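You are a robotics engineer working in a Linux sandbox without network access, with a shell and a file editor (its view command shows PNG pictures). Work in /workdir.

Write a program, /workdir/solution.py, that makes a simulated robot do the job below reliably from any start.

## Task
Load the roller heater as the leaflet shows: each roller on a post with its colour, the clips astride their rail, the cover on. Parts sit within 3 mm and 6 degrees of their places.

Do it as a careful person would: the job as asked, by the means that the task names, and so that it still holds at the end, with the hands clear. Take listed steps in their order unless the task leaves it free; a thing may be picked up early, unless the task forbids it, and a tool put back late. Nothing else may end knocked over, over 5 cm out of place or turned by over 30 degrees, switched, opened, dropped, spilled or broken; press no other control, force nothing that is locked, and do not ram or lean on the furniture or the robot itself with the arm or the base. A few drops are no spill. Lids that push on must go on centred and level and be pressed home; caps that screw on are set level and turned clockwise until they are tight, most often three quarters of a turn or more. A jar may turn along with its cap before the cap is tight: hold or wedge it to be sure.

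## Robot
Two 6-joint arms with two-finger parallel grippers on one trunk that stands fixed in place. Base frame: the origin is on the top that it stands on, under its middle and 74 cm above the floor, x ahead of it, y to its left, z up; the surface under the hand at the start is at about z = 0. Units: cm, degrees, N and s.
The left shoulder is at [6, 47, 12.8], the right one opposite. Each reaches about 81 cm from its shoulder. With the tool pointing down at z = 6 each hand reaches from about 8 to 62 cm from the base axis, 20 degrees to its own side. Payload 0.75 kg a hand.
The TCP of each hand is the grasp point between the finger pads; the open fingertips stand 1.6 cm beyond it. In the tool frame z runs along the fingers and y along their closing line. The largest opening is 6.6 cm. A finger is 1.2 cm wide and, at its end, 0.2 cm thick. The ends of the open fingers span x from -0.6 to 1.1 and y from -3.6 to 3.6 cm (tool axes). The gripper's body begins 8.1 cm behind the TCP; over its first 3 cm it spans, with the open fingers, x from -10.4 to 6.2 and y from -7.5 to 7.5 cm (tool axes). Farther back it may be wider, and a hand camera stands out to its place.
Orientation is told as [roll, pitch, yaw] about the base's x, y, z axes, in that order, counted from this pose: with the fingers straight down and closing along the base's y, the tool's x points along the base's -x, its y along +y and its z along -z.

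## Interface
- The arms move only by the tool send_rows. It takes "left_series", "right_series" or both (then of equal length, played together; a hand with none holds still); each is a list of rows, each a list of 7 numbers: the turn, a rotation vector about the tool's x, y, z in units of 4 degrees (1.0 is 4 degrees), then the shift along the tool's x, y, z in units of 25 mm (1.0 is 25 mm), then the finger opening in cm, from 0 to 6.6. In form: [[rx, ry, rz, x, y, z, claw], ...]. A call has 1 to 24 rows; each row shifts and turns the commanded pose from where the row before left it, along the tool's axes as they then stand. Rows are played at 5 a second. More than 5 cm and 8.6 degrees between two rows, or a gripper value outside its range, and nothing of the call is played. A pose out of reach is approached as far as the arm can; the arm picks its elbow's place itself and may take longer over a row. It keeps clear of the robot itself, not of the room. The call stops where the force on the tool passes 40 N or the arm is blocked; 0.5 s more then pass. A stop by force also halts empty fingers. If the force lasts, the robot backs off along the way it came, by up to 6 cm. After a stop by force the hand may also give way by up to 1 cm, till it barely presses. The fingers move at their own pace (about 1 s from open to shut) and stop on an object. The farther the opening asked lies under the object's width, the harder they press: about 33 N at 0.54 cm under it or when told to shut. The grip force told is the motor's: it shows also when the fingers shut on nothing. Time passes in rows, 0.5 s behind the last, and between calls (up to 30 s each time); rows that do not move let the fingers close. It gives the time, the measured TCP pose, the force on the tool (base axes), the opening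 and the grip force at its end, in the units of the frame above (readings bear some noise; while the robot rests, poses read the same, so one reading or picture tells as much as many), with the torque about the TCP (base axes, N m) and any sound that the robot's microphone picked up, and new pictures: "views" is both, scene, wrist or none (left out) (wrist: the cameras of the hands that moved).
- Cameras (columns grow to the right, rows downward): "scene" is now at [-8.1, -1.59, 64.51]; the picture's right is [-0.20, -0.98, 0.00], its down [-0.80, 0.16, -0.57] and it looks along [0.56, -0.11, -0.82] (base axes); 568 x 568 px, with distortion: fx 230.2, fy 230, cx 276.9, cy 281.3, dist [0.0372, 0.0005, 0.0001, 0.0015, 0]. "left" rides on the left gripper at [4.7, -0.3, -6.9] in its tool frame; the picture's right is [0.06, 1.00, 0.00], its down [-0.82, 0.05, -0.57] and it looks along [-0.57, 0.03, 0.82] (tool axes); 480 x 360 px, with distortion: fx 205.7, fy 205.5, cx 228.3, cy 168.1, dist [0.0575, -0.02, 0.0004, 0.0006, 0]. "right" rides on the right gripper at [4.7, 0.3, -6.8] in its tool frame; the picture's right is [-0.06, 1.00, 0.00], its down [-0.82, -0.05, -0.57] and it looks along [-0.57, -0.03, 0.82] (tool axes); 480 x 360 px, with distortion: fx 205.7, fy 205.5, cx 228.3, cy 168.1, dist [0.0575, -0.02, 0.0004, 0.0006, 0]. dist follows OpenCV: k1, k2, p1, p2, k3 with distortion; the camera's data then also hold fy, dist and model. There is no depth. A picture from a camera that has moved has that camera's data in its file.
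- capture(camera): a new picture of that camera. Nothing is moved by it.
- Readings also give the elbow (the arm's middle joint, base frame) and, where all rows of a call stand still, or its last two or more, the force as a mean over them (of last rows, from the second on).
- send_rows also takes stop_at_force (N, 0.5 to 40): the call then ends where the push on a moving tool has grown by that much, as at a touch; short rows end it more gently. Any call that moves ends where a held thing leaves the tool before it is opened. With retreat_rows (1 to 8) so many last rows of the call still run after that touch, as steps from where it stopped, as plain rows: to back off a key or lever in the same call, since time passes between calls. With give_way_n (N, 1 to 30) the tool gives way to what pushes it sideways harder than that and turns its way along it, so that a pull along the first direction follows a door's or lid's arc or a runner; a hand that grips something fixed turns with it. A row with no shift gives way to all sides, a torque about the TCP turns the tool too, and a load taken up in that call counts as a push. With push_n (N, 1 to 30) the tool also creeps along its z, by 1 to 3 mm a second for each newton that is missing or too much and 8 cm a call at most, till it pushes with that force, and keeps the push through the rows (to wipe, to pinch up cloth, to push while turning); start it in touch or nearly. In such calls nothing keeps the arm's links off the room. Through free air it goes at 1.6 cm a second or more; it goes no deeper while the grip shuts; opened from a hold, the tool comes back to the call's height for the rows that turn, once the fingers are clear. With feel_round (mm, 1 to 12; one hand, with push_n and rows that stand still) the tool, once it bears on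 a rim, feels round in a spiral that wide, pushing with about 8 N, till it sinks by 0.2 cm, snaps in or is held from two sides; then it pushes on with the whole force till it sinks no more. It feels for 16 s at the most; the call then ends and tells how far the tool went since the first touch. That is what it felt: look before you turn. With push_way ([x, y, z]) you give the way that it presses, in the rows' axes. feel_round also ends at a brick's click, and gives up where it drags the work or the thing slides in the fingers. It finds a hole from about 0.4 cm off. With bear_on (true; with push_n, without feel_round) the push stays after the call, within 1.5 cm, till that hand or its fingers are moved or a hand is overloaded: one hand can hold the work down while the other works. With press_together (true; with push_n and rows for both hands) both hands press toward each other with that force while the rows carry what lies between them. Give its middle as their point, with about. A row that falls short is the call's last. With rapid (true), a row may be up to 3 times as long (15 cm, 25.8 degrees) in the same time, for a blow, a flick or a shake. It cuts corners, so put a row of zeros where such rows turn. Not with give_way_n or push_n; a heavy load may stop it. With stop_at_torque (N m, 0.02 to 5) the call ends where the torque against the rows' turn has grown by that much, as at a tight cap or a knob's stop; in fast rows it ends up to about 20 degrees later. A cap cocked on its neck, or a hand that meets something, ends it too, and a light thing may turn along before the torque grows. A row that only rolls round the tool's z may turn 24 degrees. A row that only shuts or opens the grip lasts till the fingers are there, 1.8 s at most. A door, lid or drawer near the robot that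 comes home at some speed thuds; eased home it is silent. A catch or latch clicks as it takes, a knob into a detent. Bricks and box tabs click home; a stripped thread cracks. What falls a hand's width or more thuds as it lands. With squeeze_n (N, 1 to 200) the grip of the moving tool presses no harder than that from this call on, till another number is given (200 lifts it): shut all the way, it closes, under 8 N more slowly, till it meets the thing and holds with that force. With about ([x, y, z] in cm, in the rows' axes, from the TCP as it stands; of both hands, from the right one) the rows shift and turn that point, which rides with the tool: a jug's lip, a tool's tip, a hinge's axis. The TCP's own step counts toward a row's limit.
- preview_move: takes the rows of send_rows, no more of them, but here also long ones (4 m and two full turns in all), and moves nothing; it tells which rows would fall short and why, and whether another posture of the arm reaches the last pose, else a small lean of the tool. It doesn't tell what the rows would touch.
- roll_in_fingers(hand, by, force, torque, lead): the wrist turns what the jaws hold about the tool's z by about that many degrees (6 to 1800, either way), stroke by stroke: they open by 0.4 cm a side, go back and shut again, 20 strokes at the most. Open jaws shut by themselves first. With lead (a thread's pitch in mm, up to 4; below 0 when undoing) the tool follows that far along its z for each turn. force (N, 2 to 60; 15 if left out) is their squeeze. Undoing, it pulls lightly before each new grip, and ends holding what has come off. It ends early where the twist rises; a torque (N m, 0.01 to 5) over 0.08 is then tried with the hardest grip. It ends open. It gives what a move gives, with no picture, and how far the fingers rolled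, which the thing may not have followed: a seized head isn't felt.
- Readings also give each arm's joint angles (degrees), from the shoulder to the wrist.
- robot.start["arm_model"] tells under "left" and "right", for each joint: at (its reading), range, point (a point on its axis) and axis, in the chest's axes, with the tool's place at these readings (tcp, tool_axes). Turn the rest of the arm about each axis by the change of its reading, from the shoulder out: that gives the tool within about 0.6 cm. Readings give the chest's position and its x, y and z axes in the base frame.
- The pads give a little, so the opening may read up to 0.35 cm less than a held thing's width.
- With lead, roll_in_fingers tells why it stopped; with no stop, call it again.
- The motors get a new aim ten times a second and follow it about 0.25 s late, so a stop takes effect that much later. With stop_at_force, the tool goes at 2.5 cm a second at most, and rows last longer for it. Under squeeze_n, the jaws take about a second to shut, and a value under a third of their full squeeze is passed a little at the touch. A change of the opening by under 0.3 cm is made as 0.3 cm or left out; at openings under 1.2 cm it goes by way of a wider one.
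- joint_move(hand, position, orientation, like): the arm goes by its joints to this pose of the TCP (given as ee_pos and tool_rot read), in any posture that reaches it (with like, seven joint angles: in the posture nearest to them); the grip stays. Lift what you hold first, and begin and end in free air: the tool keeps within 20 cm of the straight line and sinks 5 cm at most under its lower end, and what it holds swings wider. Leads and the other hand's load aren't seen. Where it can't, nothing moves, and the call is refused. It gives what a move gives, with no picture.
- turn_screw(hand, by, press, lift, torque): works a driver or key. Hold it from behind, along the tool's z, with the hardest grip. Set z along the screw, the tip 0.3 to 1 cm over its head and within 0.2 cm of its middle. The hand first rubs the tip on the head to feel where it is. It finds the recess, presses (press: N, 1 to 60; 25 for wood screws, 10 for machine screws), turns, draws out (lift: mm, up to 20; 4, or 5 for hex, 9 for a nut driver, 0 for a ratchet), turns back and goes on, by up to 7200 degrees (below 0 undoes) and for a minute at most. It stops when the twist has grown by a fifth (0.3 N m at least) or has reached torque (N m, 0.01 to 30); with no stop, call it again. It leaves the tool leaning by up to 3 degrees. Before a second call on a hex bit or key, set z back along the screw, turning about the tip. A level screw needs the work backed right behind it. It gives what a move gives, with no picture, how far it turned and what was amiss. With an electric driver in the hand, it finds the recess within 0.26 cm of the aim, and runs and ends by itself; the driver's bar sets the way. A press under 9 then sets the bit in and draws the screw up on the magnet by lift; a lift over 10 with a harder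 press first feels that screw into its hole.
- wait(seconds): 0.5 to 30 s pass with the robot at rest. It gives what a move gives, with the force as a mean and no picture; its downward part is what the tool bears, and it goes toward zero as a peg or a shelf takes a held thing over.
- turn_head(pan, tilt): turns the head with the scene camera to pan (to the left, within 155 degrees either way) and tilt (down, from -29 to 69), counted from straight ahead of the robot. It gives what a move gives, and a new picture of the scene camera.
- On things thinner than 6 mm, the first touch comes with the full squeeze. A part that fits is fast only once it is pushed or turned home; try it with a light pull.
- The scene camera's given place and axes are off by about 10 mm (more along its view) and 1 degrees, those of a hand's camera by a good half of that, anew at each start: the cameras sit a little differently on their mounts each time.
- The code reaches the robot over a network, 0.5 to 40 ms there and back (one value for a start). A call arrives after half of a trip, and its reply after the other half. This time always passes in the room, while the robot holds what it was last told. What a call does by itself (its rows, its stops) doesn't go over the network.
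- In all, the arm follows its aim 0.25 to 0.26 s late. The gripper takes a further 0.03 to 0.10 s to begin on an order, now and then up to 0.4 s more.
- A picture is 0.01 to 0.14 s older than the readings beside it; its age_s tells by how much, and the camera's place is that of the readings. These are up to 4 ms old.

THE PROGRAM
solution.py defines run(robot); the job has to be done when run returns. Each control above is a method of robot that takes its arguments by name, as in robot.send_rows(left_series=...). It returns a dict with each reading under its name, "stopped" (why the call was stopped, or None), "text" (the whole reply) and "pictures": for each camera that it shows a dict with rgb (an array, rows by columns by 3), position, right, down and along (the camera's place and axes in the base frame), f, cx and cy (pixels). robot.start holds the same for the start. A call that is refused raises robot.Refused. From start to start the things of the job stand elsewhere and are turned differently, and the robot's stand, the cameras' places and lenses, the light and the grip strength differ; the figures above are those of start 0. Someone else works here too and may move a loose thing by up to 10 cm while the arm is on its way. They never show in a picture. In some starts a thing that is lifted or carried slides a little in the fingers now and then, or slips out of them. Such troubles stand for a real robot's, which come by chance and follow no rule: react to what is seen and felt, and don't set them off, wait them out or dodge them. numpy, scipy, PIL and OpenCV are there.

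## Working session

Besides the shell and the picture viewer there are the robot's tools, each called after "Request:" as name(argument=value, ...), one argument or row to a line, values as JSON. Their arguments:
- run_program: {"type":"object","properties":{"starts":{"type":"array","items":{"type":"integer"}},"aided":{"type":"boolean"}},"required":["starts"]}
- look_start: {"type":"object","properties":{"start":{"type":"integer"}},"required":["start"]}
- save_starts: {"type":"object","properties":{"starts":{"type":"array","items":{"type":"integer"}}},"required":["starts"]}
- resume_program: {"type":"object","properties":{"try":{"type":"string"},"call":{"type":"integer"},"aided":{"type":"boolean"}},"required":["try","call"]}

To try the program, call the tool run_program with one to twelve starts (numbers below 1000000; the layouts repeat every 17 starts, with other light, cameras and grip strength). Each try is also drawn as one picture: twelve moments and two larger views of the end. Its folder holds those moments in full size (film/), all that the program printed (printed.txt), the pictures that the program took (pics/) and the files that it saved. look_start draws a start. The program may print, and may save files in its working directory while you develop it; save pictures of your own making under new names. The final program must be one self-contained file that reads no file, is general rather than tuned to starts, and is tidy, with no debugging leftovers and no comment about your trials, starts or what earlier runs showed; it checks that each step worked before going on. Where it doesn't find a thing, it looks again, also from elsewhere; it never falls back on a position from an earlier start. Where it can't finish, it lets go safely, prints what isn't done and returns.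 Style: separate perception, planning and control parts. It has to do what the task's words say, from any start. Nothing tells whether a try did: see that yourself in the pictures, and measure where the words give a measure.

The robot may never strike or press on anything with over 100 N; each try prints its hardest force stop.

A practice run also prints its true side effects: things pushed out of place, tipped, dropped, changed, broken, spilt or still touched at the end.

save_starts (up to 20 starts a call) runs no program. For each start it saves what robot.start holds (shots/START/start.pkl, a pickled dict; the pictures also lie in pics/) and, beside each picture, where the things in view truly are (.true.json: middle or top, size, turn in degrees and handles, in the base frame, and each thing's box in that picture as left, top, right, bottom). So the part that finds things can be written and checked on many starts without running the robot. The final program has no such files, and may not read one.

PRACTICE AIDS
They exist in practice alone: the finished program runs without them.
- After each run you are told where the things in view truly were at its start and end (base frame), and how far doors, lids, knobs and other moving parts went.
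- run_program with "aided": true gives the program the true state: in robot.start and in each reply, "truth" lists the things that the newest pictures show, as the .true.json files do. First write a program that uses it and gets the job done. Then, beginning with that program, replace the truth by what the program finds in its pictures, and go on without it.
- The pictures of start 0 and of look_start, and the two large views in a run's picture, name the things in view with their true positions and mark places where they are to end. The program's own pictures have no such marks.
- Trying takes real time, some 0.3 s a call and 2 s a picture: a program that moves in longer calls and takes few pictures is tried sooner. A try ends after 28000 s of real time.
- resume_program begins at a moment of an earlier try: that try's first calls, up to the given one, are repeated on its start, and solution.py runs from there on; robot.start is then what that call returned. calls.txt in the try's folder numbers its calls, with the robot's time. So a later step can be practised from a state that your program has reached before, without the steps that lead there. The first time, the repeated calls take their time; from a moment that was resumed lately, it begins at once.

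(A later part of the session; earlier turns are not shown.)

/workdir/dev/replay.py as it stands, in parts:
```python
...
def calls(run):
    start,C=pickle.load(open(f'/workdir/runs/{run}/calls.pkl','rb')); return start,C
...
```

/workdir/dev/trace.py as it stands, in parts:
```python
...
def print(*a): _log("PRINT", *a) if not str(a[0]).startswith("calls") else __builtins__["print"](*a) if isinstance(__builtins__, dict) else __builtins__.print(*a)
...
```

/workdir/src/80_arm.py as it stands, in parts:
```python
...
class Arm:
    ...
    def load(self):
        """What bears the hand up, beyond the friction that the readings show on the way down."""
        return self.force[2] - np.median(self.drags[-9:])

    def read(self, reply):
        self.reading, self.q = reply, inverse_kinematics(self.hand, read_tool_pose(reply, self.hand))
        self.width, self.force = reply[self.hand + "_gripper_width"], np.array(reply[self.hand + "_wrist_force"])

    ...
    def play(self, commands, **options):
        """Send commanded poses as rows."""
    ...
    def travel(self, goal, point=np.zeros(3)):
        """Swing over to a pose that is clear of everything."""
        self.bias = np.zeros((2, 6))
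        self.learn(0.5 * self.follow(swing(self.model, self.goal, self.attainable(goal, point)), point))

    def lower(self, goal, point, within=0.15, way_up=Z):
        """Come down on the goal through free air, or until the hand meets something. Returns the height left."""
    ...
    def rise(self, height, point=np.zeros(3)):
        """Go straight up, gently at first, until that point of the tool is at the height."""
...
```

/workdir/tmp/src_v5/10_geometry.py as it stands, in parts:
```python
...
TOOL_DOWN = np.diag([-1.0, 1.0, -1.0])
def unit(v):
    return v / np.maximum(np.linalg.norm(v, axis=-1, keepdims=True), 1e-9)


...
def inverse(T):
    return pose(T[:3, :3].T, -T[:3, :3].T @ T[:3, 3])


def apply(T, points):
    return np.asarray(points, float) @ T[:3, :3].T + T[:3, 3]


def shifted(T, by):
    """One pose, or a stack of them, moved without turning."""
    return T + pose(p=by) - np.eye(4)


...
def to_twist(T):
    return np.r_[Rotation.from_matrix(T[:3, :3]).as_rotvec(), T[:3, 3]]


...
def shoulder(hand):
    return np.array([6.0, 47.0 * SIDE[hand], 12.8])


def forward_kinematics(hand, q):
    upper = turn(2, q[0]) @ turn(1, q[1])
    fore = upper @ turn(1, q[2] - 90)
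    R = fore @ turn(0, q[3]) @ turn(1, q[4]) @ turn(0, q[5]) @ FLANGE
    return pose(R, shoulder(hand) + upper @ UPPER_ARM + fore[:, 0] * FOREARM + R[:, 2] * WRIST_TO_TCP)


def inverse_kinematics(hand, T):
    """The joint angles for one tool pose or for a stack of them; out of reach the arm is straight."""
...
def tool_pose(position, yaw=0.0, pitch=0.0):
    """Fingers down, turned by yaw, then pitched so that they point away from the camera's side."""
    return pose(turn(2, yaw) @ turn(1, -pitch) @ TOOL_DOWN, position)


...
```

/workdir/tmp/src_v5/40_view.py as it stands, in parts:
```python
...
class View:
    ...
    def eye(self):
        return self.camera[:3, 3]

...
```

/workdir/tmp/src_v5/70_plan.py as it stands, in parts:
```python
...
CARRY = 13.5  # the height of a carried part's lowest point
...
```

```bash
cd /workdir; cat > tmp/z1a.py <<'EOF'
import pickle, numpy as np, sys
exec(open('src/10_geometry.py').read())
hand, rec = pickle.load(open(sys.argv[1],'rb'))
f=lambda v,n=2:' '.join('%6.*f'%(n,x) for x in v)
print(rec[0][1].round(1))
c0,q0=rec[0][1],rec[0][2]
for tag,qc,q,w,ja,t in rec:
    T=forward_kinematics(hand,q); J=[]
    for e in np.eye(6):
        T2=forward_kinematics(hand,q+1e-3*e); J.append(np.r_[(T2[:3,3]-T[:3,3])/100, to_twist(T2@inverse(T))[:3]]/np.radians(1e-3))
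    tau=-np.array(J)@w
    S=[0,1,2,4]
    print(tag.ljust(4),f((qc-c0)[S]),'|',f((q-c0)[S]),'| tau',f(tau[S]))
EOF
python3 tmp/z1a.py runs/030_start61/rec.pkl
```

```text
[ 52.3  47.7  29.8   5.5  88.8 -27.2]
rest   0.00   0.00   0.00   0.00 |   0.21  -0.10   1.80  -0.57 | tau  -0.59  -1.83  -3.82  -3.76
rest   0.00   0.00   0.00   0.00 |   0.20  -0.06   1.70  -0.51 | tau  -0.16  -2.29  -3.91  -3.58
q2     0.00  -0.30   0.00   0.00 |   0.20   0.26   0.63   0.14 | tau  -0.22  -4.23  -6.40  -5.58
q2     0.00  -0.60   0.00   0.00 |   0.20   0.22   0.80  -0.21 | tau   0.57   2.92   3.75   2.91
q2     0.00  -0.90   0.00   0.00 |   0.18   0.21   0.80  -0.07 | tau  -0.76  -4.16  -5.17  -3.98
q2     0.00  -1.20   0.00   0.00 |   0.21   0.59  -1.76   1.40 | tau  -0.51   1.32   0.88   0.21
q2     0.00  -1.50   0.00   0.00 |   0.20   0.48  -0.58   0.46 | tau   0.25   2.86   3.67   2.94
q2     0.00  -1.80   0.00   0.00 |   0.20   0.57  -1.23   1.00 | tau  -0.32  -4.21  -4.89  -3.71
q2     0.00  -2.10   0.00   0.00 |   0.20   0.25  -0.44   0.32 | tau  -0.14   0.94   2.76   3.05
q2     0.00  -2.40   0.00   0.00 |   0.20   0.25  -0.44   0.32 | tau   0.55   0.56   2.35   2.87
q2     0.00  -2.10   0.00   0.00 |   0.17   0.28  -0.02   0.01 | tau   0.82   2.96   5.30   5.04
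q2     0.00  -1.80   0.00   0.00 |   0.16   0.34   0.69  -0.54 | tau   0.47   2.15   4.14   4.01
q2     0.00  -1.50   0.00   0.00 |   0.16   0.30   0.13   0.18 | tau  -0.19  -4.13  -4.88  -3.66
q2     0.00  -1.20   0.00   0.00 |   0.17   0.07   1.10  -0.47 | tau   0.17   2.85   4.48   3.91
q2     0.00  -0.90   0.00   0.00 |   0.19   0.18   0.95  -0.35 | tau  -0.07  -1.14  -0.99  -0.53
q2     0.00  -0.60   0.00   0.00 |   0.17  -0.08   2.47  -1.26 | tau   0.38   3.27   4.73   3.89
q2     0.00  -0.30   0.00   0.00 |   0.17  -0.06   2.28  -1.07 | tau  -0.36   2.01   2.02   1.18
q2     0.00   0.00   0.00   0.00 |   0.14   0.23   0.93  -0.11 | tau  -0.47   1.52   0.58  -0.30
q2     0.00   0.30   0.00   0.00 |   0.12   0.16   1.32  -0.51 | tau   0.03   3.49   3.20   1.77
q2     0.00   0.60   0.00   0.00 |   0.12   0.83   1.09  -0.23 | tau  -0.41  -2.43  -4.43  -4.20
q2     0.00   0.90   0.00   0.00 |   0.13   1.20   0.87  -0.07 | tau  -1.00  -3.57  -5.84  -5.27
q2     0.00   1.20   0.00   0.00 |   0.16   1.29   0.79  -0.13 | tau  -0.68   1.10   0.01  -0.87
q2     0.00   1.50   0.00   0.00 |   0.14   2.02   0.46   0.08 | tau  -1.03  -3.39  -5.84  -5.43
q2     0.00   1.80   0.00   0.00 |   0.14   2.49   0.12   0.27 | tau  -0.50  -3.41  -5.89  -5.52
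q2     0.00   2.10   0.00   0.00 |   0.12   2.31   1.26  -0.47 | tau  -0.19   3.33   3.63   2.45
q2     0.00   2.40   0.00   0.00 |   0.12   2.49   1.27  -0.35 | tau   0.08  -3.25  -5.42  -4.91
q2     0.00   2.10   0.00   0.00 |   0.13   3.41  -1.04   1.14 | tau  -0.13  -3.91  -6.02  -5.46
q2     0.00   1.80   0.00   0.00 |   0.13   3.28  -0.47   0.38 | tau  -0.58  -1.59  -2.32  -2.04
q2     0.00   1.50   0.00   0.00 |   0.12   3.45  -1.27   1.10 | tau   0.13  -0.26  -0.35  -0.36
q2     0.00   1.20   0.00   0.00 |   0.11   3.58  -1.52   1.13 | tau  -0.49  -3.22  -3.88  -3.02
q2     0.00   0.90   0.00   0.00 |   0.13   3.26  -0.34   0.15 | tau   0.29   3.30   4.99   4.42
q2     0.00   0.60   0.00   0.00 |   0.12   3.40  -0.59   0.39 | tau   0.40  -1.30  -0.95  -0.29
q2     0.00   0.30   0.00   0.00 |   0.12   3.26  -0.87   0.76 | tau   0.30   1.14   2.55   2.61
q2     0.00   0.00   0.00   0.00 |   0.13   3.42  -1.20   0.80 | tau   0.14  -1.75  -0.09   1.12
rest   0.00   0.00   0.00   0.00 |   0.10   3.46  -1.46   0.93 | tau   0.66  -0.80   0.57   1.37
q3     0.00   0.00  -0.25   0.00 |   0.08   3.18  -1.09   0.62 | tau   0.65   1.44   3.81   4.15
q3     0.00   0.00  -0.50   0.00 |   0.12   3.41  -1.76   1.01 | tau  -0.05  -4.23  -3.36  -1.61
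q3     0.00   0.00  -0.75   0.00 |   0.11   3.30  -1.82   0.96 | tau   0.24   1.97   4.82   5.25
q3     0.00   0.00  -1.00   0.00 |   0.13   3.33  -2.49   1.20 | tau   0.19   1.56   3.19   3.31
q3     0.00   0.00  -1.25   0.00 |   0.08   3.45  -2.86   1.28 | tau  -0.13  -3.95  -3.52  -2.08
q3     0.00   0.00  -1.50   0.00 |   0.09   3.09  -2.16   0.67 | tau   0.90   3.05   5.43   5.37
q3     0.00   0.00  -1.75   0.00 |   0.09   3.05  -2.03   0.13 | tau   0.68   2.48   5.34   5.63
q3     0.00   0.00  -2.00   0.00 |   0.10   3.49  -3.10   0.75 | tau  -0.61  -4.29  -3.41  -1.69
q3     0.00   0.00  -1.75   0.00 |   0.09   3.24  -2.67   0.50 | tau   0.47   0.79   2.94   3.52
q3     0.00   0.00  -1.50   0.00 |   0.11   3.37  -2.97   0.74 | tau   0.91  -0.20   1.43   2.28
q3     0.00   0.00  -1.25   0.00 |   0.11   2.95  -1.14   0.01 | tau   0.86   2.45   5.68   6.02
q3     0.00   0.00  -1.00   0.00 |   0.09   3.17  -1.89   0.63 | tau  -0.74  -3.50  -3.05  -1.70
q3     0.00   0.00  -0.75   0.00 |   0.11   3.09  -1.36   0.62 | tau  -0.18  -3.49  -2.63  -1.11
q3     0.00   0.00  -0.50   0.00 |   0.11   2.95  -1.15   0.55 | tau   0.65  -0.59   1.13   1.98
q3     0.00   0.00  -0.25   0.00 |   0.10   2.93  -1.14   0.57 | tau  -0.28  -0.88   0.88   1.93
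q3     0.00   0.00   0.00   0.00 |   0.07   2.76  -0.58   0.31 | tau   0.19   2.87   5.28   5.12
q3     0.00   0.00   0.25   0.00 |   0.10   2.60   0.30  -0.10 | tau   0.63   2.58   5.05   5.01
q3     0.00   0.00   0.50   0.00 |   0.09   2.72   0.19   0.11 | tau   0.63   2.24   5.18   5.41
q3     0.00   0.00   0.75   0.00 |   0.10   2.56   0.74  -0.06 | tau   0.43   0.44   2.16   2.61
q3     0.00   0.00   1.00   0.00 |   0.09   2.48   0.87   0.04 | tau   0.51   2.60   5.17   5.12
q3     0.00   0.00   1.25   0.00 |   0.10   2.59   1.67  -0.12 | tau  -0.18  -3.55  -2.85  -1.25
q3     0.00   0.00   1.50   0.00 |   0.10   2.41   1.85  -0.12 | tau   0.38   1.36   3.87   4.06
q3     0.00   0.00   1.75   0.00 |   0.08   2.54   1.53   0.20 | tau  -0.19  -2.87  -2.53  -1.31
q3     0.00   0.00   2.00   0.00 |   0.11   2.37   2.10  -0.12 | tau  -0.01   0.51   2.37   2.74
q3     0.00   0.00   1.75   0.00 |   0.12   2.50   1.78   0.29 | tau  -0.21  -1.87  -0.67   0.49
q3     0.00   0.00   1.50   0.00 |   0.11   2.42   1.91   0.26 | tau  -0.18  -2.63  -1.35  -0.10
q3     0.00   0.00   1.25   0.00 |   0.09   2.62   0.71   0.67 | tau  -0.00  -3.92  -3.79  -2.31
q3     0.00   0.00   1.00   0.00 |   0.09   2.62   0.31   0.49 | tau   0.17  -2.30  -1.69  -0.74
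q3     0.00   0.00   0.75   0.00 |   0.11   2.63  -0.72   1.15 | tau  -0.10  -2.00  -2.12  -1.52
q3     0.00   0.00   0.50   0.00 |   0.09   2.55  -0.58   1.01 | tau   0.07  -3.36  -3.75  -2.84
q3     0.00   0.00   0.25   0.00 |   0.09   2.67  -0.87   1.18 | tau  -0.63  -3.40  -3.69  -2.69
q3     0.00   0.00   0.00   0.00 |   0.12   2.47  -0.33   0.43 | tau  -0.09   2.19   3.80   3.58
rest   0.00   0.00   0.00   0.00 |   0.10   2.47  -0.35   0.45 | tau   0.11   1.15   2.90   3.08
q5     0.00   0.00   0.00  -0.20 |   0.09   2.30  -0.06   0.24 | tau  -0.11  -0.89  -0.22   0.32
q5     0.00   0.00   0.00  -0.40 |   0.10   2.37   0.27  -0.61 | tau   0.08   2.83   5.19   4.97
q5     0.00   0.00   0.00  -0.60 |   0.09   2.48   0.04  -0.48 | tau   0.34  -1.56  -0.64   0.25
q5     0.00   0.00   0.00  -0.80 |   0.09   2.45  -0.49  -0.19 | tau  -0.53  -3.62  -3.97  -2.81
q5     0.00   0.00   0.00  -1.00 |   0.09   2.58  -0.81   0.00 | tau  -0.30  -3.49  -3.67  -2.51
q5     0.00   0.00   0.00  -1.20 |   0.08   2.16   0.69  -1.62 | tau   0.37   3.35   5.74   5.29
q5     0.00   0.00   0.00  -1.00 |   0.10   2.22   0.64  -1.54 | tau  -0.04   2.40   5.19   5.26
q5     0.00   0.00   0.00  -0.80 |   0.09   2.07   1.66  -1.96 | tau  -0.02  -0.24   1.66   2.40
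q5     0.00   0.00   0.00  -0.60 |   0.08   2.29   0.29  -0.58 | tau   0.38  -2.96  -2.18  -0.84
q5     0.00   0.00   0.00  -0.40 |   0.07   2.18   0.45  -0.64 | tau   0.21   1.36   3.42   3.69
q5     0.00   0.00   0.00  -0.20 |   0.08   2.10   0.60  -0.71 | tau   0.57   1.23   3.58   3.98
q5     0.00   0.00   0.00   0.00 |   0.10   2.61  -1.91   1.38 | tau  -0.59  -3.42  -4.30  -3.50
q5     0.00   0.00   0.00   0.20 |   0.07   2.41  -1.59   1.17 | tau   0.06   2.92   3.98   3.37
q5     0.00   0.00   0.00   0.40 |   0.10   2.23  -0.75   0.82 | tau   0.30   3.84   5.02   4.11
q5     0.00   0.00   0.00   0.60 |   0.08   2.37  -0.98   1.05 | tau   0.14  -0.71  -0.20   0.32
q5     0.00   0.00   0.00   0.80 |   0.05   2.37  -0.72   1.38 | tau  -0.49  -3.47  -4.00  -2.98
q5     0.00   0.00   0.00   1.00 |   0.04   2.24  -0.58   1.37 | tau  -0.09   2.83   4.42   3.99
q5     0.00   0.00   0.00   1.20 |   0.04   2.42  -1.35   2.18 | tau  -0.75  -2.76  -3.45  -2.76
q5     0.00   0.00   0.00   1.00 |   0.03   2.47  -1.47   2.25 | tau  -0.04  -1.28  -0.76  -0.09
q5     0.00   0.00   0.00   0.80 |   0.05   2.07  -0.14   1.17 | tau  -0.26   2.77   4.45   4.04
q5     0.00   0.00   0.00   0.60 |   0.04   2.12  -0.24   1.23 | tau   0.25   0.55   1.68   1.85
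q5     0.00   0.00   0.00   0.40 |   0.04   2.23  -1.14   1.57 | tau   0.38   0.71   1.69   1.72
q5     0.00   0.00   0.00   0.20 |   0.06   2.06   0.93  -0.11 | tau   0.52   2.70   5.43   5.32
q5     0.00   0.00   0.00   0.00 |   0.06   2.10   0.77  -0.08 | tau  -0.31  -4.31  -4.02  -2.36
rest   0.00   0.00   0.00   0.00 |   0.04   2.19   0.31   0.17 | tau   0.65  -3.19  -2.89  -1.62
q1    -0.10   0.00   0.00   0.00 |   0.05   2.26   0.10   0.30 | tau  -0.22  -3.72  -3.47  -2.03
q1    -0.20   0.00   0.00   0.00 |   0.05   2.27  -0.83   0.63 | tau  -0.77  -2.89  -3.20  -2.32
q1    -0.30   0.00   0.00   0.00 |  -0.09   2.15  -0.39   0.46 | tau   0.00   2.76   4.43   4.01
q1    -0.40   0.00   0.00   0.00 |  -0.19   2.16  -0.47   0.41 | tau  -0.57  -3.55  -4.13  -3.09
q1    -0.50   0.00   0.00   0.00 |  -0.27   2.21  -0.57   0.47 | tau  -0.36  -2.44  -2.56  -1.73
q1    -0.60   0.00   0.00   0.00 |  -0.37   2.22  -0.65   0.52 | tau  -0.42   1.24   2.25   2.21
q1    -0.50   0.00   0.00   0.00 |  -0.38   2.19  -0.61   0.51 | tau   0.33   1.49   2.52   2.38
q1    -0.40   0.00   0.00   0.00 |  -0.39   2.15  -0.43   0.37 | tau   0.18   2.96   4.60   4.13
q1    -0.30   0.00   0.00   0.00 |  -0.38   2.20  -0.52   0.41 | tau   0.21   0.69   1.42   1.43
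q1    -0.20   0.00   0.00   0.00 |  -0.38   2.20  -0.52   0.41 | tau   0.46   0.33   1.05   1.17
q1    -0.10   0.00   0.00   0.00 |  -0.25   1.89   0.10   0.08 | tau   0.20   2.49   3.92   3.49
q1     0.00   0.00   0.00   0.00 |  -0.14   1.85   0.37  -0.23 | tau   0.20   2.89   4.81   4.38
q1     0.10   0.00   0.00   0.00 |  -0.07   1.92   0.58  -0.29 | tau   0.87   3.03   5.18   4.76
q1     0.20   0.00   0.00   0.00 |   0.17   1.96   0.51  -0.25 | tau   0.46   0.68   1.92   2.06
q1     0.30   0.00   0.00   0.00 |   0.18   1.98   0.45  -0.22 | tau  -0.09  -0.32   0.96   1.46
q1     0.40   0.00   0.00   0.00 |   0.36   1.81   0.78  -0.50 | tau   0.30   1.36   2.59   2.46
q1     0.50   0.00   0.00   0.00 |   0.53   1.71   0.90  -0.53 | tau   0.09  -1.43  -0.71   0.05
q1     0.60   0.00   0.00   0.00 |   0.55   1.74   0.80  -0.47 | tau   0.54  -1.60  -0.62   0.29
q1     0.50   0.00   0.00   0.00 |   0.56   1.73   0.79  -0.44 | tau   0.40   0.07   1.12   1.42
q1     0.40   0.00   0.00   0.00 |   0.54   1.59   1.14  -0.64 | tau   0.21   2.84   5.04   4.65
q1     0.30   0.00   0.00   0.00 |   0.54   1.60   1.10  -0.61 | tau  -0.03   1.23   2.79   2.80
q1     0.20   0.00   0.00   0.00 |   0.42   1.61   1.08  -0.58 | tau  -0.70  -2.10  -1.80  -0.95
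q1     0.10   0.00   0.00   0.00 |   0.34   1.70   1.06  -0.56 | tau   0.52   2.29   4.62   4.48
q1     0.00   0.00   0.00   0.00 |   0.25   1.63   1.32  -0.65 | tau   0.01   0.99   2.84   3.05
rest   0.00   0.00   0.00   0.00 |   0.21   1.68   1.14  -0.53 | tau   0.21   0.99   2.35   2.40
```

```bash
cd /workdir; cat > tmp/z1b.py <<'EOF'
import pickle, numpy as np, sys
exec(open('src/10_geometry.py').read())
hand, rec = pickle.load(open(sys.argv[1],'rb'))
f=lambda v,n=2:' '.join('%6.*f'%(n,x) for x in v)
c0=rec[0][1]; t0=rec[0][5]; P0=forward_kinematics(hand,c0)[:3,3]; u=unit((P0-shoulder(hand))*[1,1,0])
for tag,qc,q,w,ja,t in rec[:40]:
    S=[1,2,4]; P=forward_kinematics(hand,q)[:3,3]-P0
    print(tag.ljust(4),'%.1f'%(t-t0),f((qc-c0)[S]),'| ik',f((q-c0)[S]),'| ja',f((ja[[0,1,3,4,5,6]]-c0)[S]),'| r,z',f([P@u,P[2]]),'| F',f([w[:3]@u,w[2]],0),'T',f(w[3:])); t0=t
EOF
python3 tmp/z1b.py runs/030_start61/rec.pkl; python3 - <<'EOF'
import pickle
s,c=pickle.load(open('/workdir/runs/030_start61/calls.pkl','rb'))
print(c[10][2]['text']); print(c[37][2]['text'])
EOF
```

```text
rest 0.0   0.00   0.00   0.00 | ik  -0.10   1.80  -0.57 | ja   0.21   1.25  -0.27 | r,z  -0.23  -0.92 | F    -19     -4 T   0.06  -0.14   0.01
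rest 0.8   0.00   0.00   0.00 | ik  -0.06   1.70  -0.51 | ja   0.21   1.25  -0.27 | r,z  -0.23  -0.91 | F    -18     -5 T   0.05  -0.12  -0.01
q2   0.9  -0.30   0.00   0.00 | ik   0.26   0.63   0.14 | ja   0.41   0.35   0.33 | r,z  -0.18  -0.66 | F    -28     -9 T   0.23  -0.27   0.01
q2   0.8  -0.60   0.00   0.00 | ik   0.22   0.80  -0.21 | ja   0.31   0.65  -0.17 | r,z  -0.10  -0.69 | F     15      6 T  -0.28   0.20  -0.01
q2   0.7  -0.90   0.00   0.00 | ik   0.21   0.80  -0.07 | ja   0.51   0.35   0.13 | r,z  -0.15  -0.69 | F    -20     -8 T   0.23  -0.22  -0.06
q2   0.9  -1.20   0.00   0.00 | ik   0.59  -1.76   1.40 | ja   0.71  -1.85   1.43 | r,z  -0.06   0.30 | F      2      3 T  -0.22   0.12   0.04
q2   0.7  -1.50   0.00   0.00 | ik   0.48  -0.58   0.46 | ja   0.51  -0.55   0.43 | r,z  -0.00  -0.20 | F     15      6 T  -0.19   0.21   0.08
q2   0.7  -1.80   0.00   0.00 | ik   0.57  -1.23   1.00 | ja   0.71  -1.45   1.13 | r,z  -0.04   0.04 | F    -19     -8 T   0.31  -0.17   0.02
q2   0.8  -2.10   0.00   0.00 | ik   0.25  -0.44   0.32 | ja   0.51  -0.95   0.63 | r,z   0.00  -0.03 | F     16      3 T  -0.15   0.17   0.01
q2   0.7  -2.40   0.00   0.00 | ik   0.25  -0.44   0.32 | ja   0.51  -0.95   0.63 | r,z   0.00  -0.03 | F     14      1 T   0.12  -0.03  -0.01
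q2   0.8  -2.10   0.00   0.00 | ik   0.28  -0.02   0.01 | ja   0.41  -0.15   0.03 | r,z   0.01  -0.28 | F     26      7 T  -0.26   0.20   0.05
q2   0.7  -1.80   0.00   0.00 | ik   0.34   0.69  -0.54 | ja   0.31   0.85  -0.67 | r,z   0.04  -0.72 | F     21      5 T  -0.15   0.18   0.00
q2   0.8  -1.50   0.00   0.00 | ik   0.30   0.13   0.18 | ja   0.51  -0.15   0.33 | r,z  -0.08  -0.41 | F    -19     -8 T   0.24  -0.24  -0.04
q2   0.7  -1.20   0.00   0.00 | ik   0.07   1.10  -0.47 | ja   0.21   0.85  -0.37 | r,z  -0.09  -0.69 | F     21      6 T  -0.28   0.23   0.03
q2   0.7  -0.90   0.00   0.00 | ik   0.18   0.95  -0.35 | ja   0.31   0.85  -0.37 | r,z  -0.09  -0.73 | F     -3     -2 T   0.04  -0.05  -0.01
q2   0.8  -0.60   0.00   0.00 | ik  -0.08   2.47  -1.26 | ja   0.11   2.15  -1.07 | r,z  -0.16  -1.29 | F     20      6 T  -0.19   0.16   0.00
q2   0.7  -0.30   0.00   0.00 | ik  -0.06   2.28  -1.07 | ja   0.21   1.85  -0.87 | r,z  -0.17  -1.20 | F      7      4 T  -0.28   0.18   0.04
q2   0.8   0.00   0.00   0.00 | ik   0.23   0.93  -0.11 | ja   0.31   0.85  -0.07 | r,z  -0.17  -0.79 | F     -1      3 T  -0.14   0.03  -0.02
q2   0.7   0.30   0.00   0.00 | ik   0.16   1.32  -0.51 | ja   0.21   1.25  -0.47 | r,z  -0.13  -0.91 | F      9      7 T  -0.34   0.13  -0.02
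q2   1.0   0.60   0.00   0.00 | ik   0.83   1.09  -0.23 | ja   1.01   0.65  -0.07 | r,z  -0.14  -1.49 | F    -21     -5 T   0.07  -0.15  -0.03
q2   0.7   0.90   0.00   0.00 | ik   1.20   0.87  -0.07 | ja   1.31   0.65   0.03 | r,z  -0.14  -1.76 | F    -27     -7 T   0.32  -0.11  -0.01
q2   0.7   1.20   0.00   0.00 | ik   1.29   0.79  -0.13 | ja   1.31   0.75  -0.07 | r,z  -0.10  -1.81 | F     -3      2 T  -0.28   0.25   0.04
q2   0.8   1.50   0.00   0.00 | ik   2.02   0.46   0.08 | ja   2.11   0.35   0.13 | r,z  -0.08  -2.40 | F    -28     -6 T   0.21  -0.24  -0.03
q2   0.7   1.80   0.00   0.00 | ik   2.49   0.12   0.27 | ja   2.81  -0.35   0.53 | r,z  -0.05  -2.71 | F    -29     -6 T   0.33  -0.10  -0.01
q2   0.8   2.10   0.00   0.00 | ik   2.31   1.26  -0.47 | ja   2.51   0.85  -0.27 | r,z  -0.09  -3.13 | F     13      6 T  -0.24   0.29   0.01
q2   0.7   2.40   0.00   0.00 | ik   2.49   1.27  -0.35 | ja   2.91   0.55   0.03 | r,z  -0.14  -3.34 | F    -25     -6 T   0.26  -0.13   0.03
q2   0.8   2.10   0.00   0.00 | ik   3.41  -1.04   1.14 | ja   3.61  -1.35   1.33 | r,z  -0.06  -3.06 | F    -28     -7 T   0.30  -0.17   0.01
q2   0.7   1.80   0.00   0.00 | ik   3.28  -0.47   0.38 | ja   3.51  -0.85   0.63 | r,z   0.06  -3.21 | F    -10     -3 T   0.05  -0.04  -0.03
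q2   0.8   1.50   0.00   0.00 | ik   3.45  -1.27   1.10 | ja   3.51  -1.35   1.13 | r,z   0.01  -2.97 | F     -1     -0 T  -0.18   0.09   0.01
q2   0.7   1.20   0.00   0.00 | ik   3.58  -1.52   1.13 | ja   3.61  -1.55   1.13 | r,z   0.06  -2.96 | F    -16     -6 T   0.25  -0.24  -0.04
q2   0.7   0.90   0.00   0.00 | ik   3.26  -0.34   0.15 | ja   3.41  -0.55   0.23 | r,z   0.11  -3.24 | F     23      6 T  -0.23   0.25   0.06
q2   0.8   0.60   0.00   0.00 | ik   3.40  -0.59   0.39 | ja   3.51  -0.75   0.43 | r,z   0.09  -3.26 | F     -3     -3 T   0.30  -0.17  -0.02
q2   0.7   0.30   0.00   0.00 | ik   3.26  -0.87   0.76 | ja   3.51  -1.25   0.93 | r,z   0.03  -2.97 | F     14      2 T  -0.32   0.09   0.04
q2   0.8   0.00   0.00   0.00 | ik   3.42  -1.20   0.80 | ja   3.51  -1.35   0.83 | r,z   0.10  -2.95 | F      6     -3 T   0.11   0.04  -0.04
rest 2.5   0.00   0.00   0.00 | ik   3.46  -1.46   0.93 | ja   3.41  -1.35   0.83 | r,z   0.12  -2.85 | F      7     -1 T   0.08   0.02   0.02
q3   0.8   0.00  -0.25   0.00 | ik   3.18  -1.09   0.62 | ja   3.41  -1.45   0.83 | r,z   0.13  -2.75 | F     22      3 T  -0.23   0.24   0.01
q3   0.7   0.00  -0.50   0.00 | ik   3.41  -1.76   1.01 | ja   3.51  -1.95   1.13 | r,z   0.16  -2.63 | F     -8     -8 T   0.30  -0.16   0.00
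q3   0.8   0.00  -0.75   0.00 | ik   3.30  -1.82   0.96 | ja   3.31  -1.85   0.93 | r,z   0.19  -2.48 | F     28      4 T  -0.20   0.28   0.05
q3   0.9   0.00  -1.00   0.00 | ik   3.33  -2.49   1.20 | ja   3.51  -2.65   1.23 | r,z   0.27  -2.14 | F     18      3 T  -0.21   0.22   0.03
q3   0.7   0.00  -1.25   0.00 | ik   3.45  -2.86   1.28 | ja   3.61  -3.15   1.43 | r,z   0.33  -2.05 | F    -11     -7 T   0.30  -0.13  -0.01
time_s: 507.9
left_ee_pos: [24.03, 44.57, 25.91]
left_tool_rot: [-0.9, 0.0, -0.1]
left_wrist_force: [2.0, -0.1, -0.4]
left_ft_torque: [0.02, -0.05, 0.02]
left_gripper_width: 2.83
left_grasp_force: 0.0
left_joint angles: [6.6, -33.2, 0.0, 114.1, 0.9, 99.1, 6.6]
left_elbow: [-5.38, 48.3, 41.19]
right_ee_pos: [41.2, 1.91, 15.69]
right_tool_rot: [-1.5, -14.5, 80.2]
right_wrist_force: [8.8, 10.7, 1.4]
right_ft_torque: [0.12, -0.03, -0.01]
right_gripper_width: 1.63
right_grasp_force: 26.7
right_joint angles: [52.5, 48.2, 0.0, 28.9, 5.4, 89.4, -27.0]
right_elbow: [22.0, -26.11, 28.41]
right joints allow a turn about the tool's z of: [200.0, -140.0]
chest position: [0.01, 0.01, 12.81]
chest axes: [[1.0, 0.0, 0.0], [0.0, 1.0, 0.0], [0.0, 0.0, 1.0]]
head pan, tilt: [0.0, 58.1]
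time_s: 530.0
left_ee_pos: [23.98, 44.57, 25.98]
left_tool_rot: [-1.0, -0.1, -0.1]
left_wrist_force: [1.2, 0.0, 1.1]
left_ft_torque: [0.02, 0.04, 0.04]
left_gripper_width: 2.83
left_grasp_force: 0.2
left_joint angles: [6.6, -33.4, 0.0, 114.1, 1.0, 99.1, 6.6]
left_elbow: [-5.48, 48.29, 41.12]
right_ee_pos: [41.33, 2.01, 13.09]
right_tool_rot: [-0.2, -12.3, 79.9]
right_wrist_force: [-5.0, -6.8, -7.6]
right_ft_torque: [0.3, -0.16, 0.0]
right_gripper_width: 1.63
right_grasp_force: 26.6
right_joint angles: [52.4, 51.2, 0.0, 27.9, 5.5, 89.9, -27.0]
right_elbow: [22.5, -25.5, 26.89]
right joints allow a turn about the tool's z of: [200.0, -140.0]
chest position: [0.01, 0.01, 12.81]
chest axes: [[1.0, 0.0, 0.0], [0.0, 1.0, 0.0], [0.0, 0.0, 1.0]]
head pan, tilt: [0.0, 58.1]
```

```bash
cd /workdir; cat > tmp/z2.py <<'EOF'
def _exp(job):
    t = job.table; hold = t.hold; arm = job.scout.arms[hold.hand]; hand = arm.hand
    arm.locked = None; arm.rise(CARRY + 1, hold.foot); rec = []
    def note(tag, r):
        rec.append((tag, inverse_kinematics(hand, arm.command), arm.q.copy(), np.r_[r[hand + '_wrist_force'], r[hand + '_ft_torque']], np.array(r[hand + '_joint angles']), r['time_s'], apply(forward_kinematics(hand, arm.q), hold.foot), apply(arm.command, hold.foot)))
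    b = np.radians(43); u = np.array([np.cos(b), np.sin(b), 0])
    for radius in (60, 54):
        foot = shoulder(hand) * [1, 1, 0] + radius * u + 7.0 * Z
        tool = tool_pose((0, 0, 0), 70, 16); tool = shifted(tool, foot - apply(tool, hold.foot))
        arm.travel(shifted(tool, 7 * Z), hold.foot); arm.lower(tool, hold.foot)
        c0 = arm.command.copy()
        for k in range(6):
            arm.play([shifted(c0, 4.0 * Z)]); note('%d up' % radius, arm.reading)
            note('%d same' % radius, arm.play([shifted(c0, z * Z) for z in (3, 2, 1, 0.5, 0)]))
        for k in range(1, 7):
            arm.play([shifted(c0, 4.0 * Z)])
            note('%d shift' % radius, arm.play([shifted(c0, z * Z + 0.05 * k * u) for z in (3, 2, 1, 0.5, 0)]))
        for rep in range(2):
            arm.play([shifted(c0, 4.5 * Z)])
            for z in (2, 1.5, 1.25, 1.0, 0.75, 0.5, 0.25, 0, -0.25, -0.5):
                note('%d step' % radius, arm.play([shifted(c0, z * Z)]))
        arm.play([shifted(c0, 4.5 * Z)])
        for z in (2, 1.5, 1.25, 1.0, 0.75, 0.5, 0.25, 0, -0.25, -0.5):
            note('%d step3' % radius, arm.play([shifted(c0, z * Z)] * 3))
        arm.play([shifted(c0, 4.5 * Z)])
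        for z in (2, 1.5, 1.25, 1.0, 0.75, 0.5, 0.25, 0, -0.25, -0.5):
            T = shifted(c0, z * Z); q = inverse_kinematics(hand, T)
            r = arm.robot.joint_move(hand=hand, position=T[:3, 3].tolist(), orientation=Rotation.from_matrix(T[:3, :3] @ TOOL_DOWN).as_euler('xyz', degrees=True).tolist(), like=np.insert(q, 2, 0).tolist())
            arm.command = T; arm.read(r); note('%d jmove' % radius, r)
        arm.goal = arm.tool; arm.rise(CARRY + 1, hold.foot)
    _pk.dump((hand, rec), open('rec.pkl', 'wb'))
EOF
python3 dev/mkat.py 024_start61 430 tmp/z2.py
cat > tmp/z2a.py <<'EOF'
import pickle, numpy as np, sys
exec(open('src/10_geometry.py').read())
hand, rec = pickle.load(open(sys.argv[1],'rb'))
f=lambda v,n=2:' '.join('%6.*f'%(n,x) for x in v)
t0=rec[0][5]
def rtz(P): d=P-shoulder(hand); b=np.radians(43); return np.array([d[:2]@[np.cos(b),np.sin(b)], d[:2]@[-np.sin(b),np.cos(b)], P[2]])
for tag,qc,q,w,ja,t,P,C in rec:
    S=[1,2,4]; u=unit((P-shoulder(hand))*[1,1,0]); ja=ja[[0,1,3,4,5,6]]
    if 'up' not in tag: print(tag.ljust(9),'%.1f'%(t-t0),'q3 %.0f'%q[2],'cmd',f(rtz(C)[[0,2]]),'| at',f(rtz(P)),'| lag',f((ja-qc)[S],1),'| F',f([w[:3]@u,w[2]],0))
    t0=t
EOF
```

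```text
2159 solution.py
resume at call 430 loaded [0, 1, 2, 3, 4, 5, 6, 7, 8, 9]
```

Request:
resume_program(
  try="024_start61",
  call=430,
)

```text
start 61: the program ran to its end; ended at 647 s after 152 calls; force stops 0; side effects: roller clip is still touched; picture: runs/031_start61/film.png
truly, at the start (base frame, cm): roller heater middle [30.2, 1.6, 4.8], turned -8.0 degrees; large roller middle [43.3, 37.4, 3.7], turned -42.0 degrees; large roller middle [33.6, 22.6, 3.7], turned -46.0 degrees; large roller middle [32.8, 29.0, 3.7], turned -90.0 degrees; large roller middle [26.3, 36.5, 3.7], turned -90.0 degrees; medium roller middle [45.1, 25.7, 3.7], turned -139.0 degrees; medium roller middle [35.8, 37.0, 3.7], turned -90.0 degrees; medium roller middle [23.3, 20.9, 3.7], turned -53.0 degrees; small roller middle [50.4, 43.4, 3.1], turned 75.0 degrees; small roller middle [44.9, 31.9, 3.7], turned 80.0 degrees; small roller middle [28.2, 25.9, 3.7], turned -108.0 degrees; roller clip middle [32.4, -23.0, 2.5], turned 100.0 degrees; roller clip middle [41.5, -13.7, 1.9], turned 147.0 degrees; roller clip middle [26.8, -35.5, 2.5], turned -90.0 degrees; roller clip middle [18.4, -43.4, 1.9], turned -9.0 degrees; clear roller cover middle [43.4, -32.5, 5.7], turned -90.0 degrees
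truly, at the end (base frame, cm): roller heater middle [30.2, 1.6, 4.8], turned -8.0 degrees; large roller middle [35.4, 4.4, 8.1], turned 31.0 degrees; large roller middle [30.5, 5.1, 8.1], turned -93.0 degrees; large roller middle [25.6, 5.8, 8.1], turned -118.0 degrees; large roller middle [20.7, 6.5, 8.1], turned -158.0 degrees; medium roller middle [23.0, -1.2, 8.1], turned -88.0 degrees; medium roller middle [19.2, -0.7, 8.1], turned -179.0 degrees; medium roller middle [26.7, -1.7, 8.1], turned -61.0 degrees; small roller middle [30.1, -2.2, 8.1], turned 67.0 degrees; small roller middle [36.4, -3.1, 8.1], turned 54.0 degrees; small roller middle [33.2, -2.7, 8.1], turned -111.0 degrees; roller clip middle [32.4, -22.9, 2.5], turned 100.0 degrees; roller clip middle [41.5, -13.7, 1.9], turned 147.0 degrees; roller clip middle [45.6, -10.6, 16.3], turned -21.0 degrees; roller clip middle [18.4, -43.4, 1.9], turned -9.0 degrees; clear roller cover middle [43.4, -32.5, 5.7], turned -90.0 degrees
calls 152 |
```

```bash
cd /workdir; d=$(ls -d runs/031* | head -1); python3 tmp/z2a.py $d/rec.pkl
```

```text
60 same   1.5 q3 45 cmd  59.78   8.95 | at  59.58  -0.30   6.62 | lag    2.7   -0.8    0.5 | F     23      4
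60 same   1.5 q3 46 cmd  59.78   8.95 | at  59.49  -0.30   6.35 | lag    2.7   -0.2    0.2 | F     25      3
60 same   1.6 q3 45 cmd  59.78   8.95 | at  59.73  -0.22   6.95 | lag    2.7   -1.2    0.7 | F     21      5
60 same   1.6 q3 46 cmd  59.78   8.95 | at  59.55  -0.25   6.55 | lag    2.6   -0.4    0.3 | F     22      4
60 same   1.5 q3 45 cmd  59.78   8.95 | at  59.66  -0.26   6.85 | lag    2.5   -0.8    0.5 | F     19      6
60 same   1.5 q3 45 cmd  59.78   8.95 | at  59.51  -0.26   6.63 | lag    2.5   -0.3    0.4 | F     23      4
60 shift  2.3 q3 45 cmd  59.83   8.95 | at  59.69  -0.27   7.06 | lag    2.3   -0.8    0.6 | F     19      4
60 shift  2.3 q3 44 cmd  59.88   8.95 | at  59.85  -0.28   7.31 | lag    2.1   -1.0    0.6 | F     15      6
60 shift  2.3 q3 44 cmd  59.93   8.95 | at  59.79  -0.22   7.28 | lag    2.0   -0.7    0.5 | F     17      5
60 shift  2.3 q3 44 cmd  59.98   8.95 | at  59.93  -0.16   7.61 | lag    1.9   -1.0    0.7 | F     14      5
60 shift  2.3 q3 43 cmd  60.03   8.95 | at  60.01  -0.18   7.33 | lag    2.3   -1.4    0.7 | F     17      5
60 shift  2.2 q3 43 cmd  60.08   8.95 | at  60.05  -0.18   7.45 | lag    2.1   -1.4    0.8 | F     16      6
60 step   1.8 q3 38 cmd  59.78  10.95 | at  59.96  -0.14   9.20 | lag    3.2   -2.9    1.6 | F     19      5
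60 step   0.8 q3 40 cmd  59.78  10.45 | at  59.93  -0.13   8.40 | lag    3.3   -2.5    1.4 | F     21      6
60 step   0.7 q3 41 cmd  59.78  10.20 | at  59.80  -0.13   7.82 | lag    3.4   -1.9    1.1 | F     25      4
60 step   0.8 q3 42 cmd  59.78   9.95 | at  59.80  -0.15   7.47 | lag    3.4   -1.8    1.0 | F     25      4
60 step   0.7 q3 43 cmd  59.78   9.70 | at  59.69  -0.15   6.99 | lag    3.3   -1.3    0.8 | F     27      4
60 step   0.8 q3 44 cmd  59.78   9.45 | at  59.61  -0.15   6.67 | lag    3.4   -1.2    0.8 | F     27      4
60 step   0.7 q3 44 cmd  59.78   9.20 | at  59.71  -0.16   6.58 | lag    3.3   -1.5    0.9 | F     26      3
60 step   0.7 q3 45 cmd  59.78   8.95 | at  59.66  -0.16   6.22 | lag    3.4   -1.3    0.7 | F     27      4
60 step   0.8 q3 45 cmd  59.78   8.70 | at  59.55  -0.17   5.76 | lag    3.3   -0.9    0.5 | F     27      3
60 step   0.7 q3 46 cmd  59.78   8.45 | at  59.51  -0.19   5.48 | lag    3.3   -0.8    0.4 | F     28      2
60 step   1.7 q3 40 cmd  59.78  10.95 | at  59.80  -0.10   8.78 | lag    2.9   -1.6    1.0 | F     23      5
60 step   0.7 q3 42 cmd  59.78  10.45 | at  59.62  -0.10   7.76 | lag    3.0   -0.8    0.5 | F     27      4
60 step   0.8 q3 42 cmd  59.78  10.20 | at  59.63  -0.11   7.47 | lag    3.1   -0.8    0.5 | F     26      4
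60 step   0.7 q3 42 cmd  59.78   9.95 | at  59.71  -0.12   7.49 | lag    3.1   -1.4    0.8 | F     24      4
60 step   0.8 q3 43 cmd  59.78   9.70 | at  59.62  -0.11   6.92 | lag    3.1   -0.7    0.5 | F     26      5
60 step   0.7 q3 44 cmd  59.78   9.45 | at  59.62  -0.12   6.85 | lag    3.1   -1.1    0.7 | F     25      4
60 step   0.8 q3 44 cmd  59.78   9.20 | at  59.70  -0.13   6.67 | lag    3.1   -1.3    0.7 | F     25      3
60 step   0.7 q3 45 cmd  59.78   8.95 | at  59.73  -0.13   6.51 | lag    3.2   -1.4    0.7 | F     23      4
60 step   0.8 q3 46 cmd  59.78   8.70 | at  59.59  -0.14   5.98 | lag    3.1   -0.8    0.4 | F     25      3
60 step   0.7 q3 46 cmd  59.78   8.45 | at  59.56  -0.14   5.76 | lag    3.1   -0.9    0.6 | F     26      2
60 step3  2.1 q3 41 cmd  59.78  10.95 | at  59.51  -0.09   8.17 | lag    2.6    0.1    0.2 | F     28      5
60 step3  1.1 q3 42 cmd  59.78  10.45 | at  59.51  -0.11   7.62 | lag    2.7   -0.0    0.2 | F     28      5
60 step3  1.2 q3 43 cmd  59.78  10.20 | at  59.60  -0.12   7.64 | lag    2.8   -0.6    0.4 | F     22      3
60 step3  1.1 q3 43 cmd  59.78   9.95 | at  59.61  -0.13   7.39 | lag    2.8   -0.6    0.4 | F     25      4
60 step3  1.2 q3 43 cmd  59.78   9.70 | at  59.62  -0.14   7.41 | lag    2.8   -1.2    0.9 | F      7     -0
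60 step3  1.1 q3 44 cmd  59.78   9.45 | at  59.58  -0.13   6.89 | lag    2.8   -0.6    0.5 | F     25      4
60 step3  1.1 q3 44 cmd  59.78   9.20 | at  59.60  -0.12   6.80 | lag    2.8   -0.9    0.6 | F     24      4
60 step3  1.2 q3 45 cmd  59.78   8.95 | at  59.68  -0.13   6.67 | lag    2.8   -1.1    0.6 | F     22      4
60 step3  1.1 q3 45 cmd  59.78   8.70 | at  59.71  -0.13   6.48 | lag    2.8   -1.2    0.6 | F     21      4
60 step3  1.2 q3 45 cmd  59.78   8.45 | at  59.76  -0.17   6.40 | lag    2.8   -1.5    0.7 | F     15      3
60 jmove  1.9 q3 41 cmd  59.78  10.95 | at  59.57  -0.24   8.47 | lag    2.5   -0.3    0.4 | F     25      4
60 jmove  0.7 q3 42 cmd  59.78  10.45 | at  59.57  -0.27   7.98 | lag    2.7   -0.5    0.5 | F     24      5
60 jmove  0.8 q3 43 cmd  59.78  10.20 | at  59.52  -0.32   7.48 | lag    2.7   -0.0    0.2 | F     26      4
60 jmove  0.7 q3 44 cmd  59.78   9.95 | at  59.49  -0.32   7.23 | lag    2.7   -0.2    0.3 | F     26      5
60 jmove  0.8 q3 44 cmd  59.78   9.70 | at  59.51  -0.34   7.04 | lag    2.7   -0.2    0.4 | F     24      4
60 jmove  0.7 q3 45 cmd  59.78   9.45 | at  59.49  -0.32   6.77 | lag    2.7   -0.2    0.4 | F     26      4
60 jmove  0.8 q3 45 cmd  59.78   9.20 | at  59.49  -0.32   6.53 | lag    2.7   -0.2    0.3 | F     26      3
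60 jmove  0.7 q3 46 cmd  59.78   8.95 | at  59.40  -0.34   6.16 | lag    2.7   -0.0    0.2 | F     26      3
60 jmove  0.8 q3 46 cmd  59.78   8.70 | at  59.48  -0.35   6.13 | lag    2.7   -0.5    0.4 | F     24      4
60 jmove  0.7 q3 47 cmd  59.78   8.45 | at  59.43  -0.33   5.74 | lag    2.6   -0.1    0.3 | F     22      2
54 same   1.6 q3 72 cmd  53.60   6.52 | at  53.48  -0.44   6.23 | lag    0.4   -0.2    0.3 | F      4      6
54 same   1.6 q3 72 cmd  53.60   6.52 | at  53.47  -0.48   6.17 | lag    0.4   -0.1    0.2 | F      5      6
54 same   1.5 q3 72 cmd  53.60   6.52 | at  53.50  -0.52   6.25 | lag    0.4   -0.3    0.3 | F      4      6
54 same   1.5 q3 72 cmd  53.60   6.52 | at  53.44  -0.46   6.20 | lag    0.4   -0.2    0.4 | F      5      6
54 same   1.5 q3 72 cmd  53.60   6.52 | at  53.49  -0.46   6.23 | lag    0.5   -0.3    0.3 | F      5      5
54 same   1.6 q3 73 cmd  53.60   6.52 | at  53.33  -0.48   5.92 | lag    0.5    0.3    0.0 | F      6      6
54 shift  2.3 q3 72 cmd  53.65   6.52 | at  53.52  -0.64   6.29 | lag    0.4   -0.2    0.4 | F      4      5
54 shift  2.3 q3 72 cmd  53.70   6.52 | at  53.43  -0.69   6.20 | lag    0.3    0.2    0.3 | F      6      5
54 shift  2.3 q3 71 cmd  53.75   6.52 | at  53.69  -0.62   6.34 | lag    0.4   -0.3    0.4 | F      4      6
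54 shift  2.2 q3 72 cmd  53.80   6.52 | at  53.60  -0.55   6.23 | lag    0.2    0.1    0.1 | F      4      4
54 shift  2.3 q3 71 cmd  53.85   6.52 | at  53.82  -0.53   6.43 | lag    0.4   -0.5    0.5 | F      5      5
54 shift  2.4 q3 70 cmd  53.90   6.52 | at  53.96  -0.54   6.43 | lag    0.6   -0.8    0.7 | F      4      6
54 step   1.7 q3 69 cmd  53.60   8.52 | at  53.55  -0.47   7.19 | lag    2.0   -0.9    0.8 | F     14      3
54 step   0.7 q3 70 cmd  53.60   8.02 | at  53.44  -0.48   6.66 | lag    1.8   -0.6    0.6 | F     14      2
54 step   0.8 q3 70 cmd  53.60   7.77 | at  53.44  -0.49   6.42 | lag    1.7   -0.5    0.4 | F     14      2
54 step   0.7 q3 71 cmd  53.60   7.52 | at  53.41  -0.50   6.21 | lag    1.6   -0.3    0.3 | F     12      2
54 step   0.8 q3 71 cmd  53.60   7.27 | at  53.41  -0.49   6.16 | lag    1.5   -0.5    0.7 | F      9      3
54 step   0.7 q3 71 cmd  53.60   7.02 | at  53.48  -0.51   6.10 | lag    1.4   -0.7    0.6 | F     10      4
54 step   0.7 q3 72 cmd  53.60   6.77 | at  53.38  -0.51   5.70 | lag    1.3   -0.2    0.3 | F     10      3
54 step   0.8 q3 72 cmd  53.60   6.52 | at  53.43  -0.50   5.68 | lag    1.2   -0.5    0.5 | F      8      5
54 step   0.7 q3 72 cmd  53.60   6.27 | at  53.42  -0.50   5.45 | lag    1.1   -0.3    0.4 | F      9      4
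54 step   0.8 q3 73 cmd  53.60   6.02 | at  53.47  -0.49   5.40 | lag    1.0   -0.5    0.5 | F      7      4
54 step   1.7 q3 69 cmd  53.60   8.52 | at  53.41  -0.45   7.00 | lag    1.9   -0.5    0.5 | F     15      3
54 step   0.7 q3 70 cmd  53.60   8.02 | at  53.38  -0.48   6.56 | lag    1.8   -0.3    0.4 | F     14      4
54 step   0.8 q3 70 cmd  53.60   7.77 | at  53.46  -0.48   6.54 | lag    1.7   -0.6    0.5 | F     12      2
54 step   0.7 q3 71 cmd  53.60   7.52 | at  53.41  -0.48   6.32 | lag    1.5   -0.4    0.5 | F     12      4
54 step   0.7 q3 71 cmd  53.60   7.27 | at  53.38  -0.47   6.18 | lag    1.4   -0.5    0.7 | F      8      4
54 step   0.8 q3 71 cmd  53.60   7.02 | at  53.49  -0.49   6.05 | lag    1.3   -0.5    0.4 | F     10      3
54 step   0.7 q3 71 cmd  53.60   6.77 | at  53.52  -0.50   5.96 | lag    1.2   -0.6    0.6 | F      9      4
54 step   0.8 q3 72 cmd  53.60   6.52 | at  53.40  -0.50   5.60 | lag    1.1   -0.2    0.3 | F      9      3
54 step   0.7 q3 72 cmd  53.60   6.27 | at  53.37  -0.49   5.45 | lag    1.0   -0.2    0.3 | F     10      4
54 step   0.7 q3 73 cmd  53.60   6.02 | at  53.46  -0.49   5.40 | lag    0.9   -0.4    0.4 | F      8      5
54 step3  2.1 q3 69 cmd  53.60   8.52 | at  53.42  -0.40   7.10 | lag    1.8   -0.6    0.6 | F     14      3
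54 step3  1.2 q3 70 cmd  53.60   8.02 | at  53.44  -0.40   6.73 | lag    1.7   -0.5    0.5 | F     13      4
54 step3  1.1 q3 70 cmd  53.60   7.77 | at  53.42  -0.42   6.53 | lag    1.6   -0.4    0.4 | F     12      4
54 step3  1.2 q3 71 cmd  53.60   7.52 | at  53.48  -0.42   6.45 | lag    1.5   -0.5    0.4 | F     11      3
54 step3  1.1 q3 71 cmd  53.60   7.27 | at  53.46  -0.42   6.27 | lag    1.4   -0.5    0.6 | F     11      4
54 step3  1.2 q3 71 cmd  53.60   7.02 | at  53.47  -0.42   6.12 | lag    1.3   -0.6    0.5 | F     10      4
54 step3  1.1 q3 72 cmd  53.60   6.77 | at  53.44  -0.41   6.00 | lag    1.2   -0.6    0.6 | F      9      4
54 step3  1.1 q3 72 cmd  53.60   6.52 | at  53.36  -0.39   5.67 | lag    1.0   -0.3    0.4 | F      9      5
54 step3  1.2 q3 72 cmd  53.60   6.27 | at  53.46  -0.40   5.58 | lag    0.9   -0.4    0.4 | F      7      3
54 step3  1.1 q3 73 cmd  53.60   6.02 | at  53.45  -0.40   5.47 | lag    0.9   -0.4    0.5 | F      8      5
54 jmove  1.8 q3 70 cmd  53.60   8.52 | at  53.33  -0.34   6.91 | lag    1.8   -0.1    0.3 | F     14      2
54 jmove  0.8 q3 70 cmd  53.60   8.02 | at  53.41  -0.38   6.63 | lag    1.7   -0.2    0.3 | F     13      3
54 jmove  0.7 q3 71 cmd  53.60   7.77 | at  53.41  -0.39   6.49 | lag    1.5   -0.3    0.3 | F     12      3
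54 jmove  0.8 q3 71 cmd  53.60   7.52 | at  53.43  -0.38   6.32 | lag    1.4   -0.3    0.3 | F     11      3
54 jmove  0.7 q3 71 cmd  53.60   7.27 | at  53.40  -0.37   6.16 | lag    1.3   -0.2    0.4 | F     12      4
54 jmove  0.8 q3 72 cmd  53.60   7.02 | at  53.42  -0.36   6.02 | lag    1.2   -0.2    0.3 | F      9      3
54 jmove  0.7 q3 72 cmd  53.60   6.77 | at  53.43  -0.39   5.85 | lag    1.1   -0.2    0.2 | F     10      4
54 jmove  0.8 q3 72 cmd  53.60   6.52 | at  53.42  -0.40   5.68 | lag    1.0   -0.2    0.3 | F      8      4
54 jmove  0.7 q3 72 cmd  53.60   6.27 | at  53.45  -0.40   5.54 | lag    0.9   -0.2    0.3 | F      7      5
54 jmove  0.8 q3 73 cmd  53.60   6.02 | at  53.47  -0.40   5.43 | lag    0.8   -0.3    0.2 | F      6      4
```

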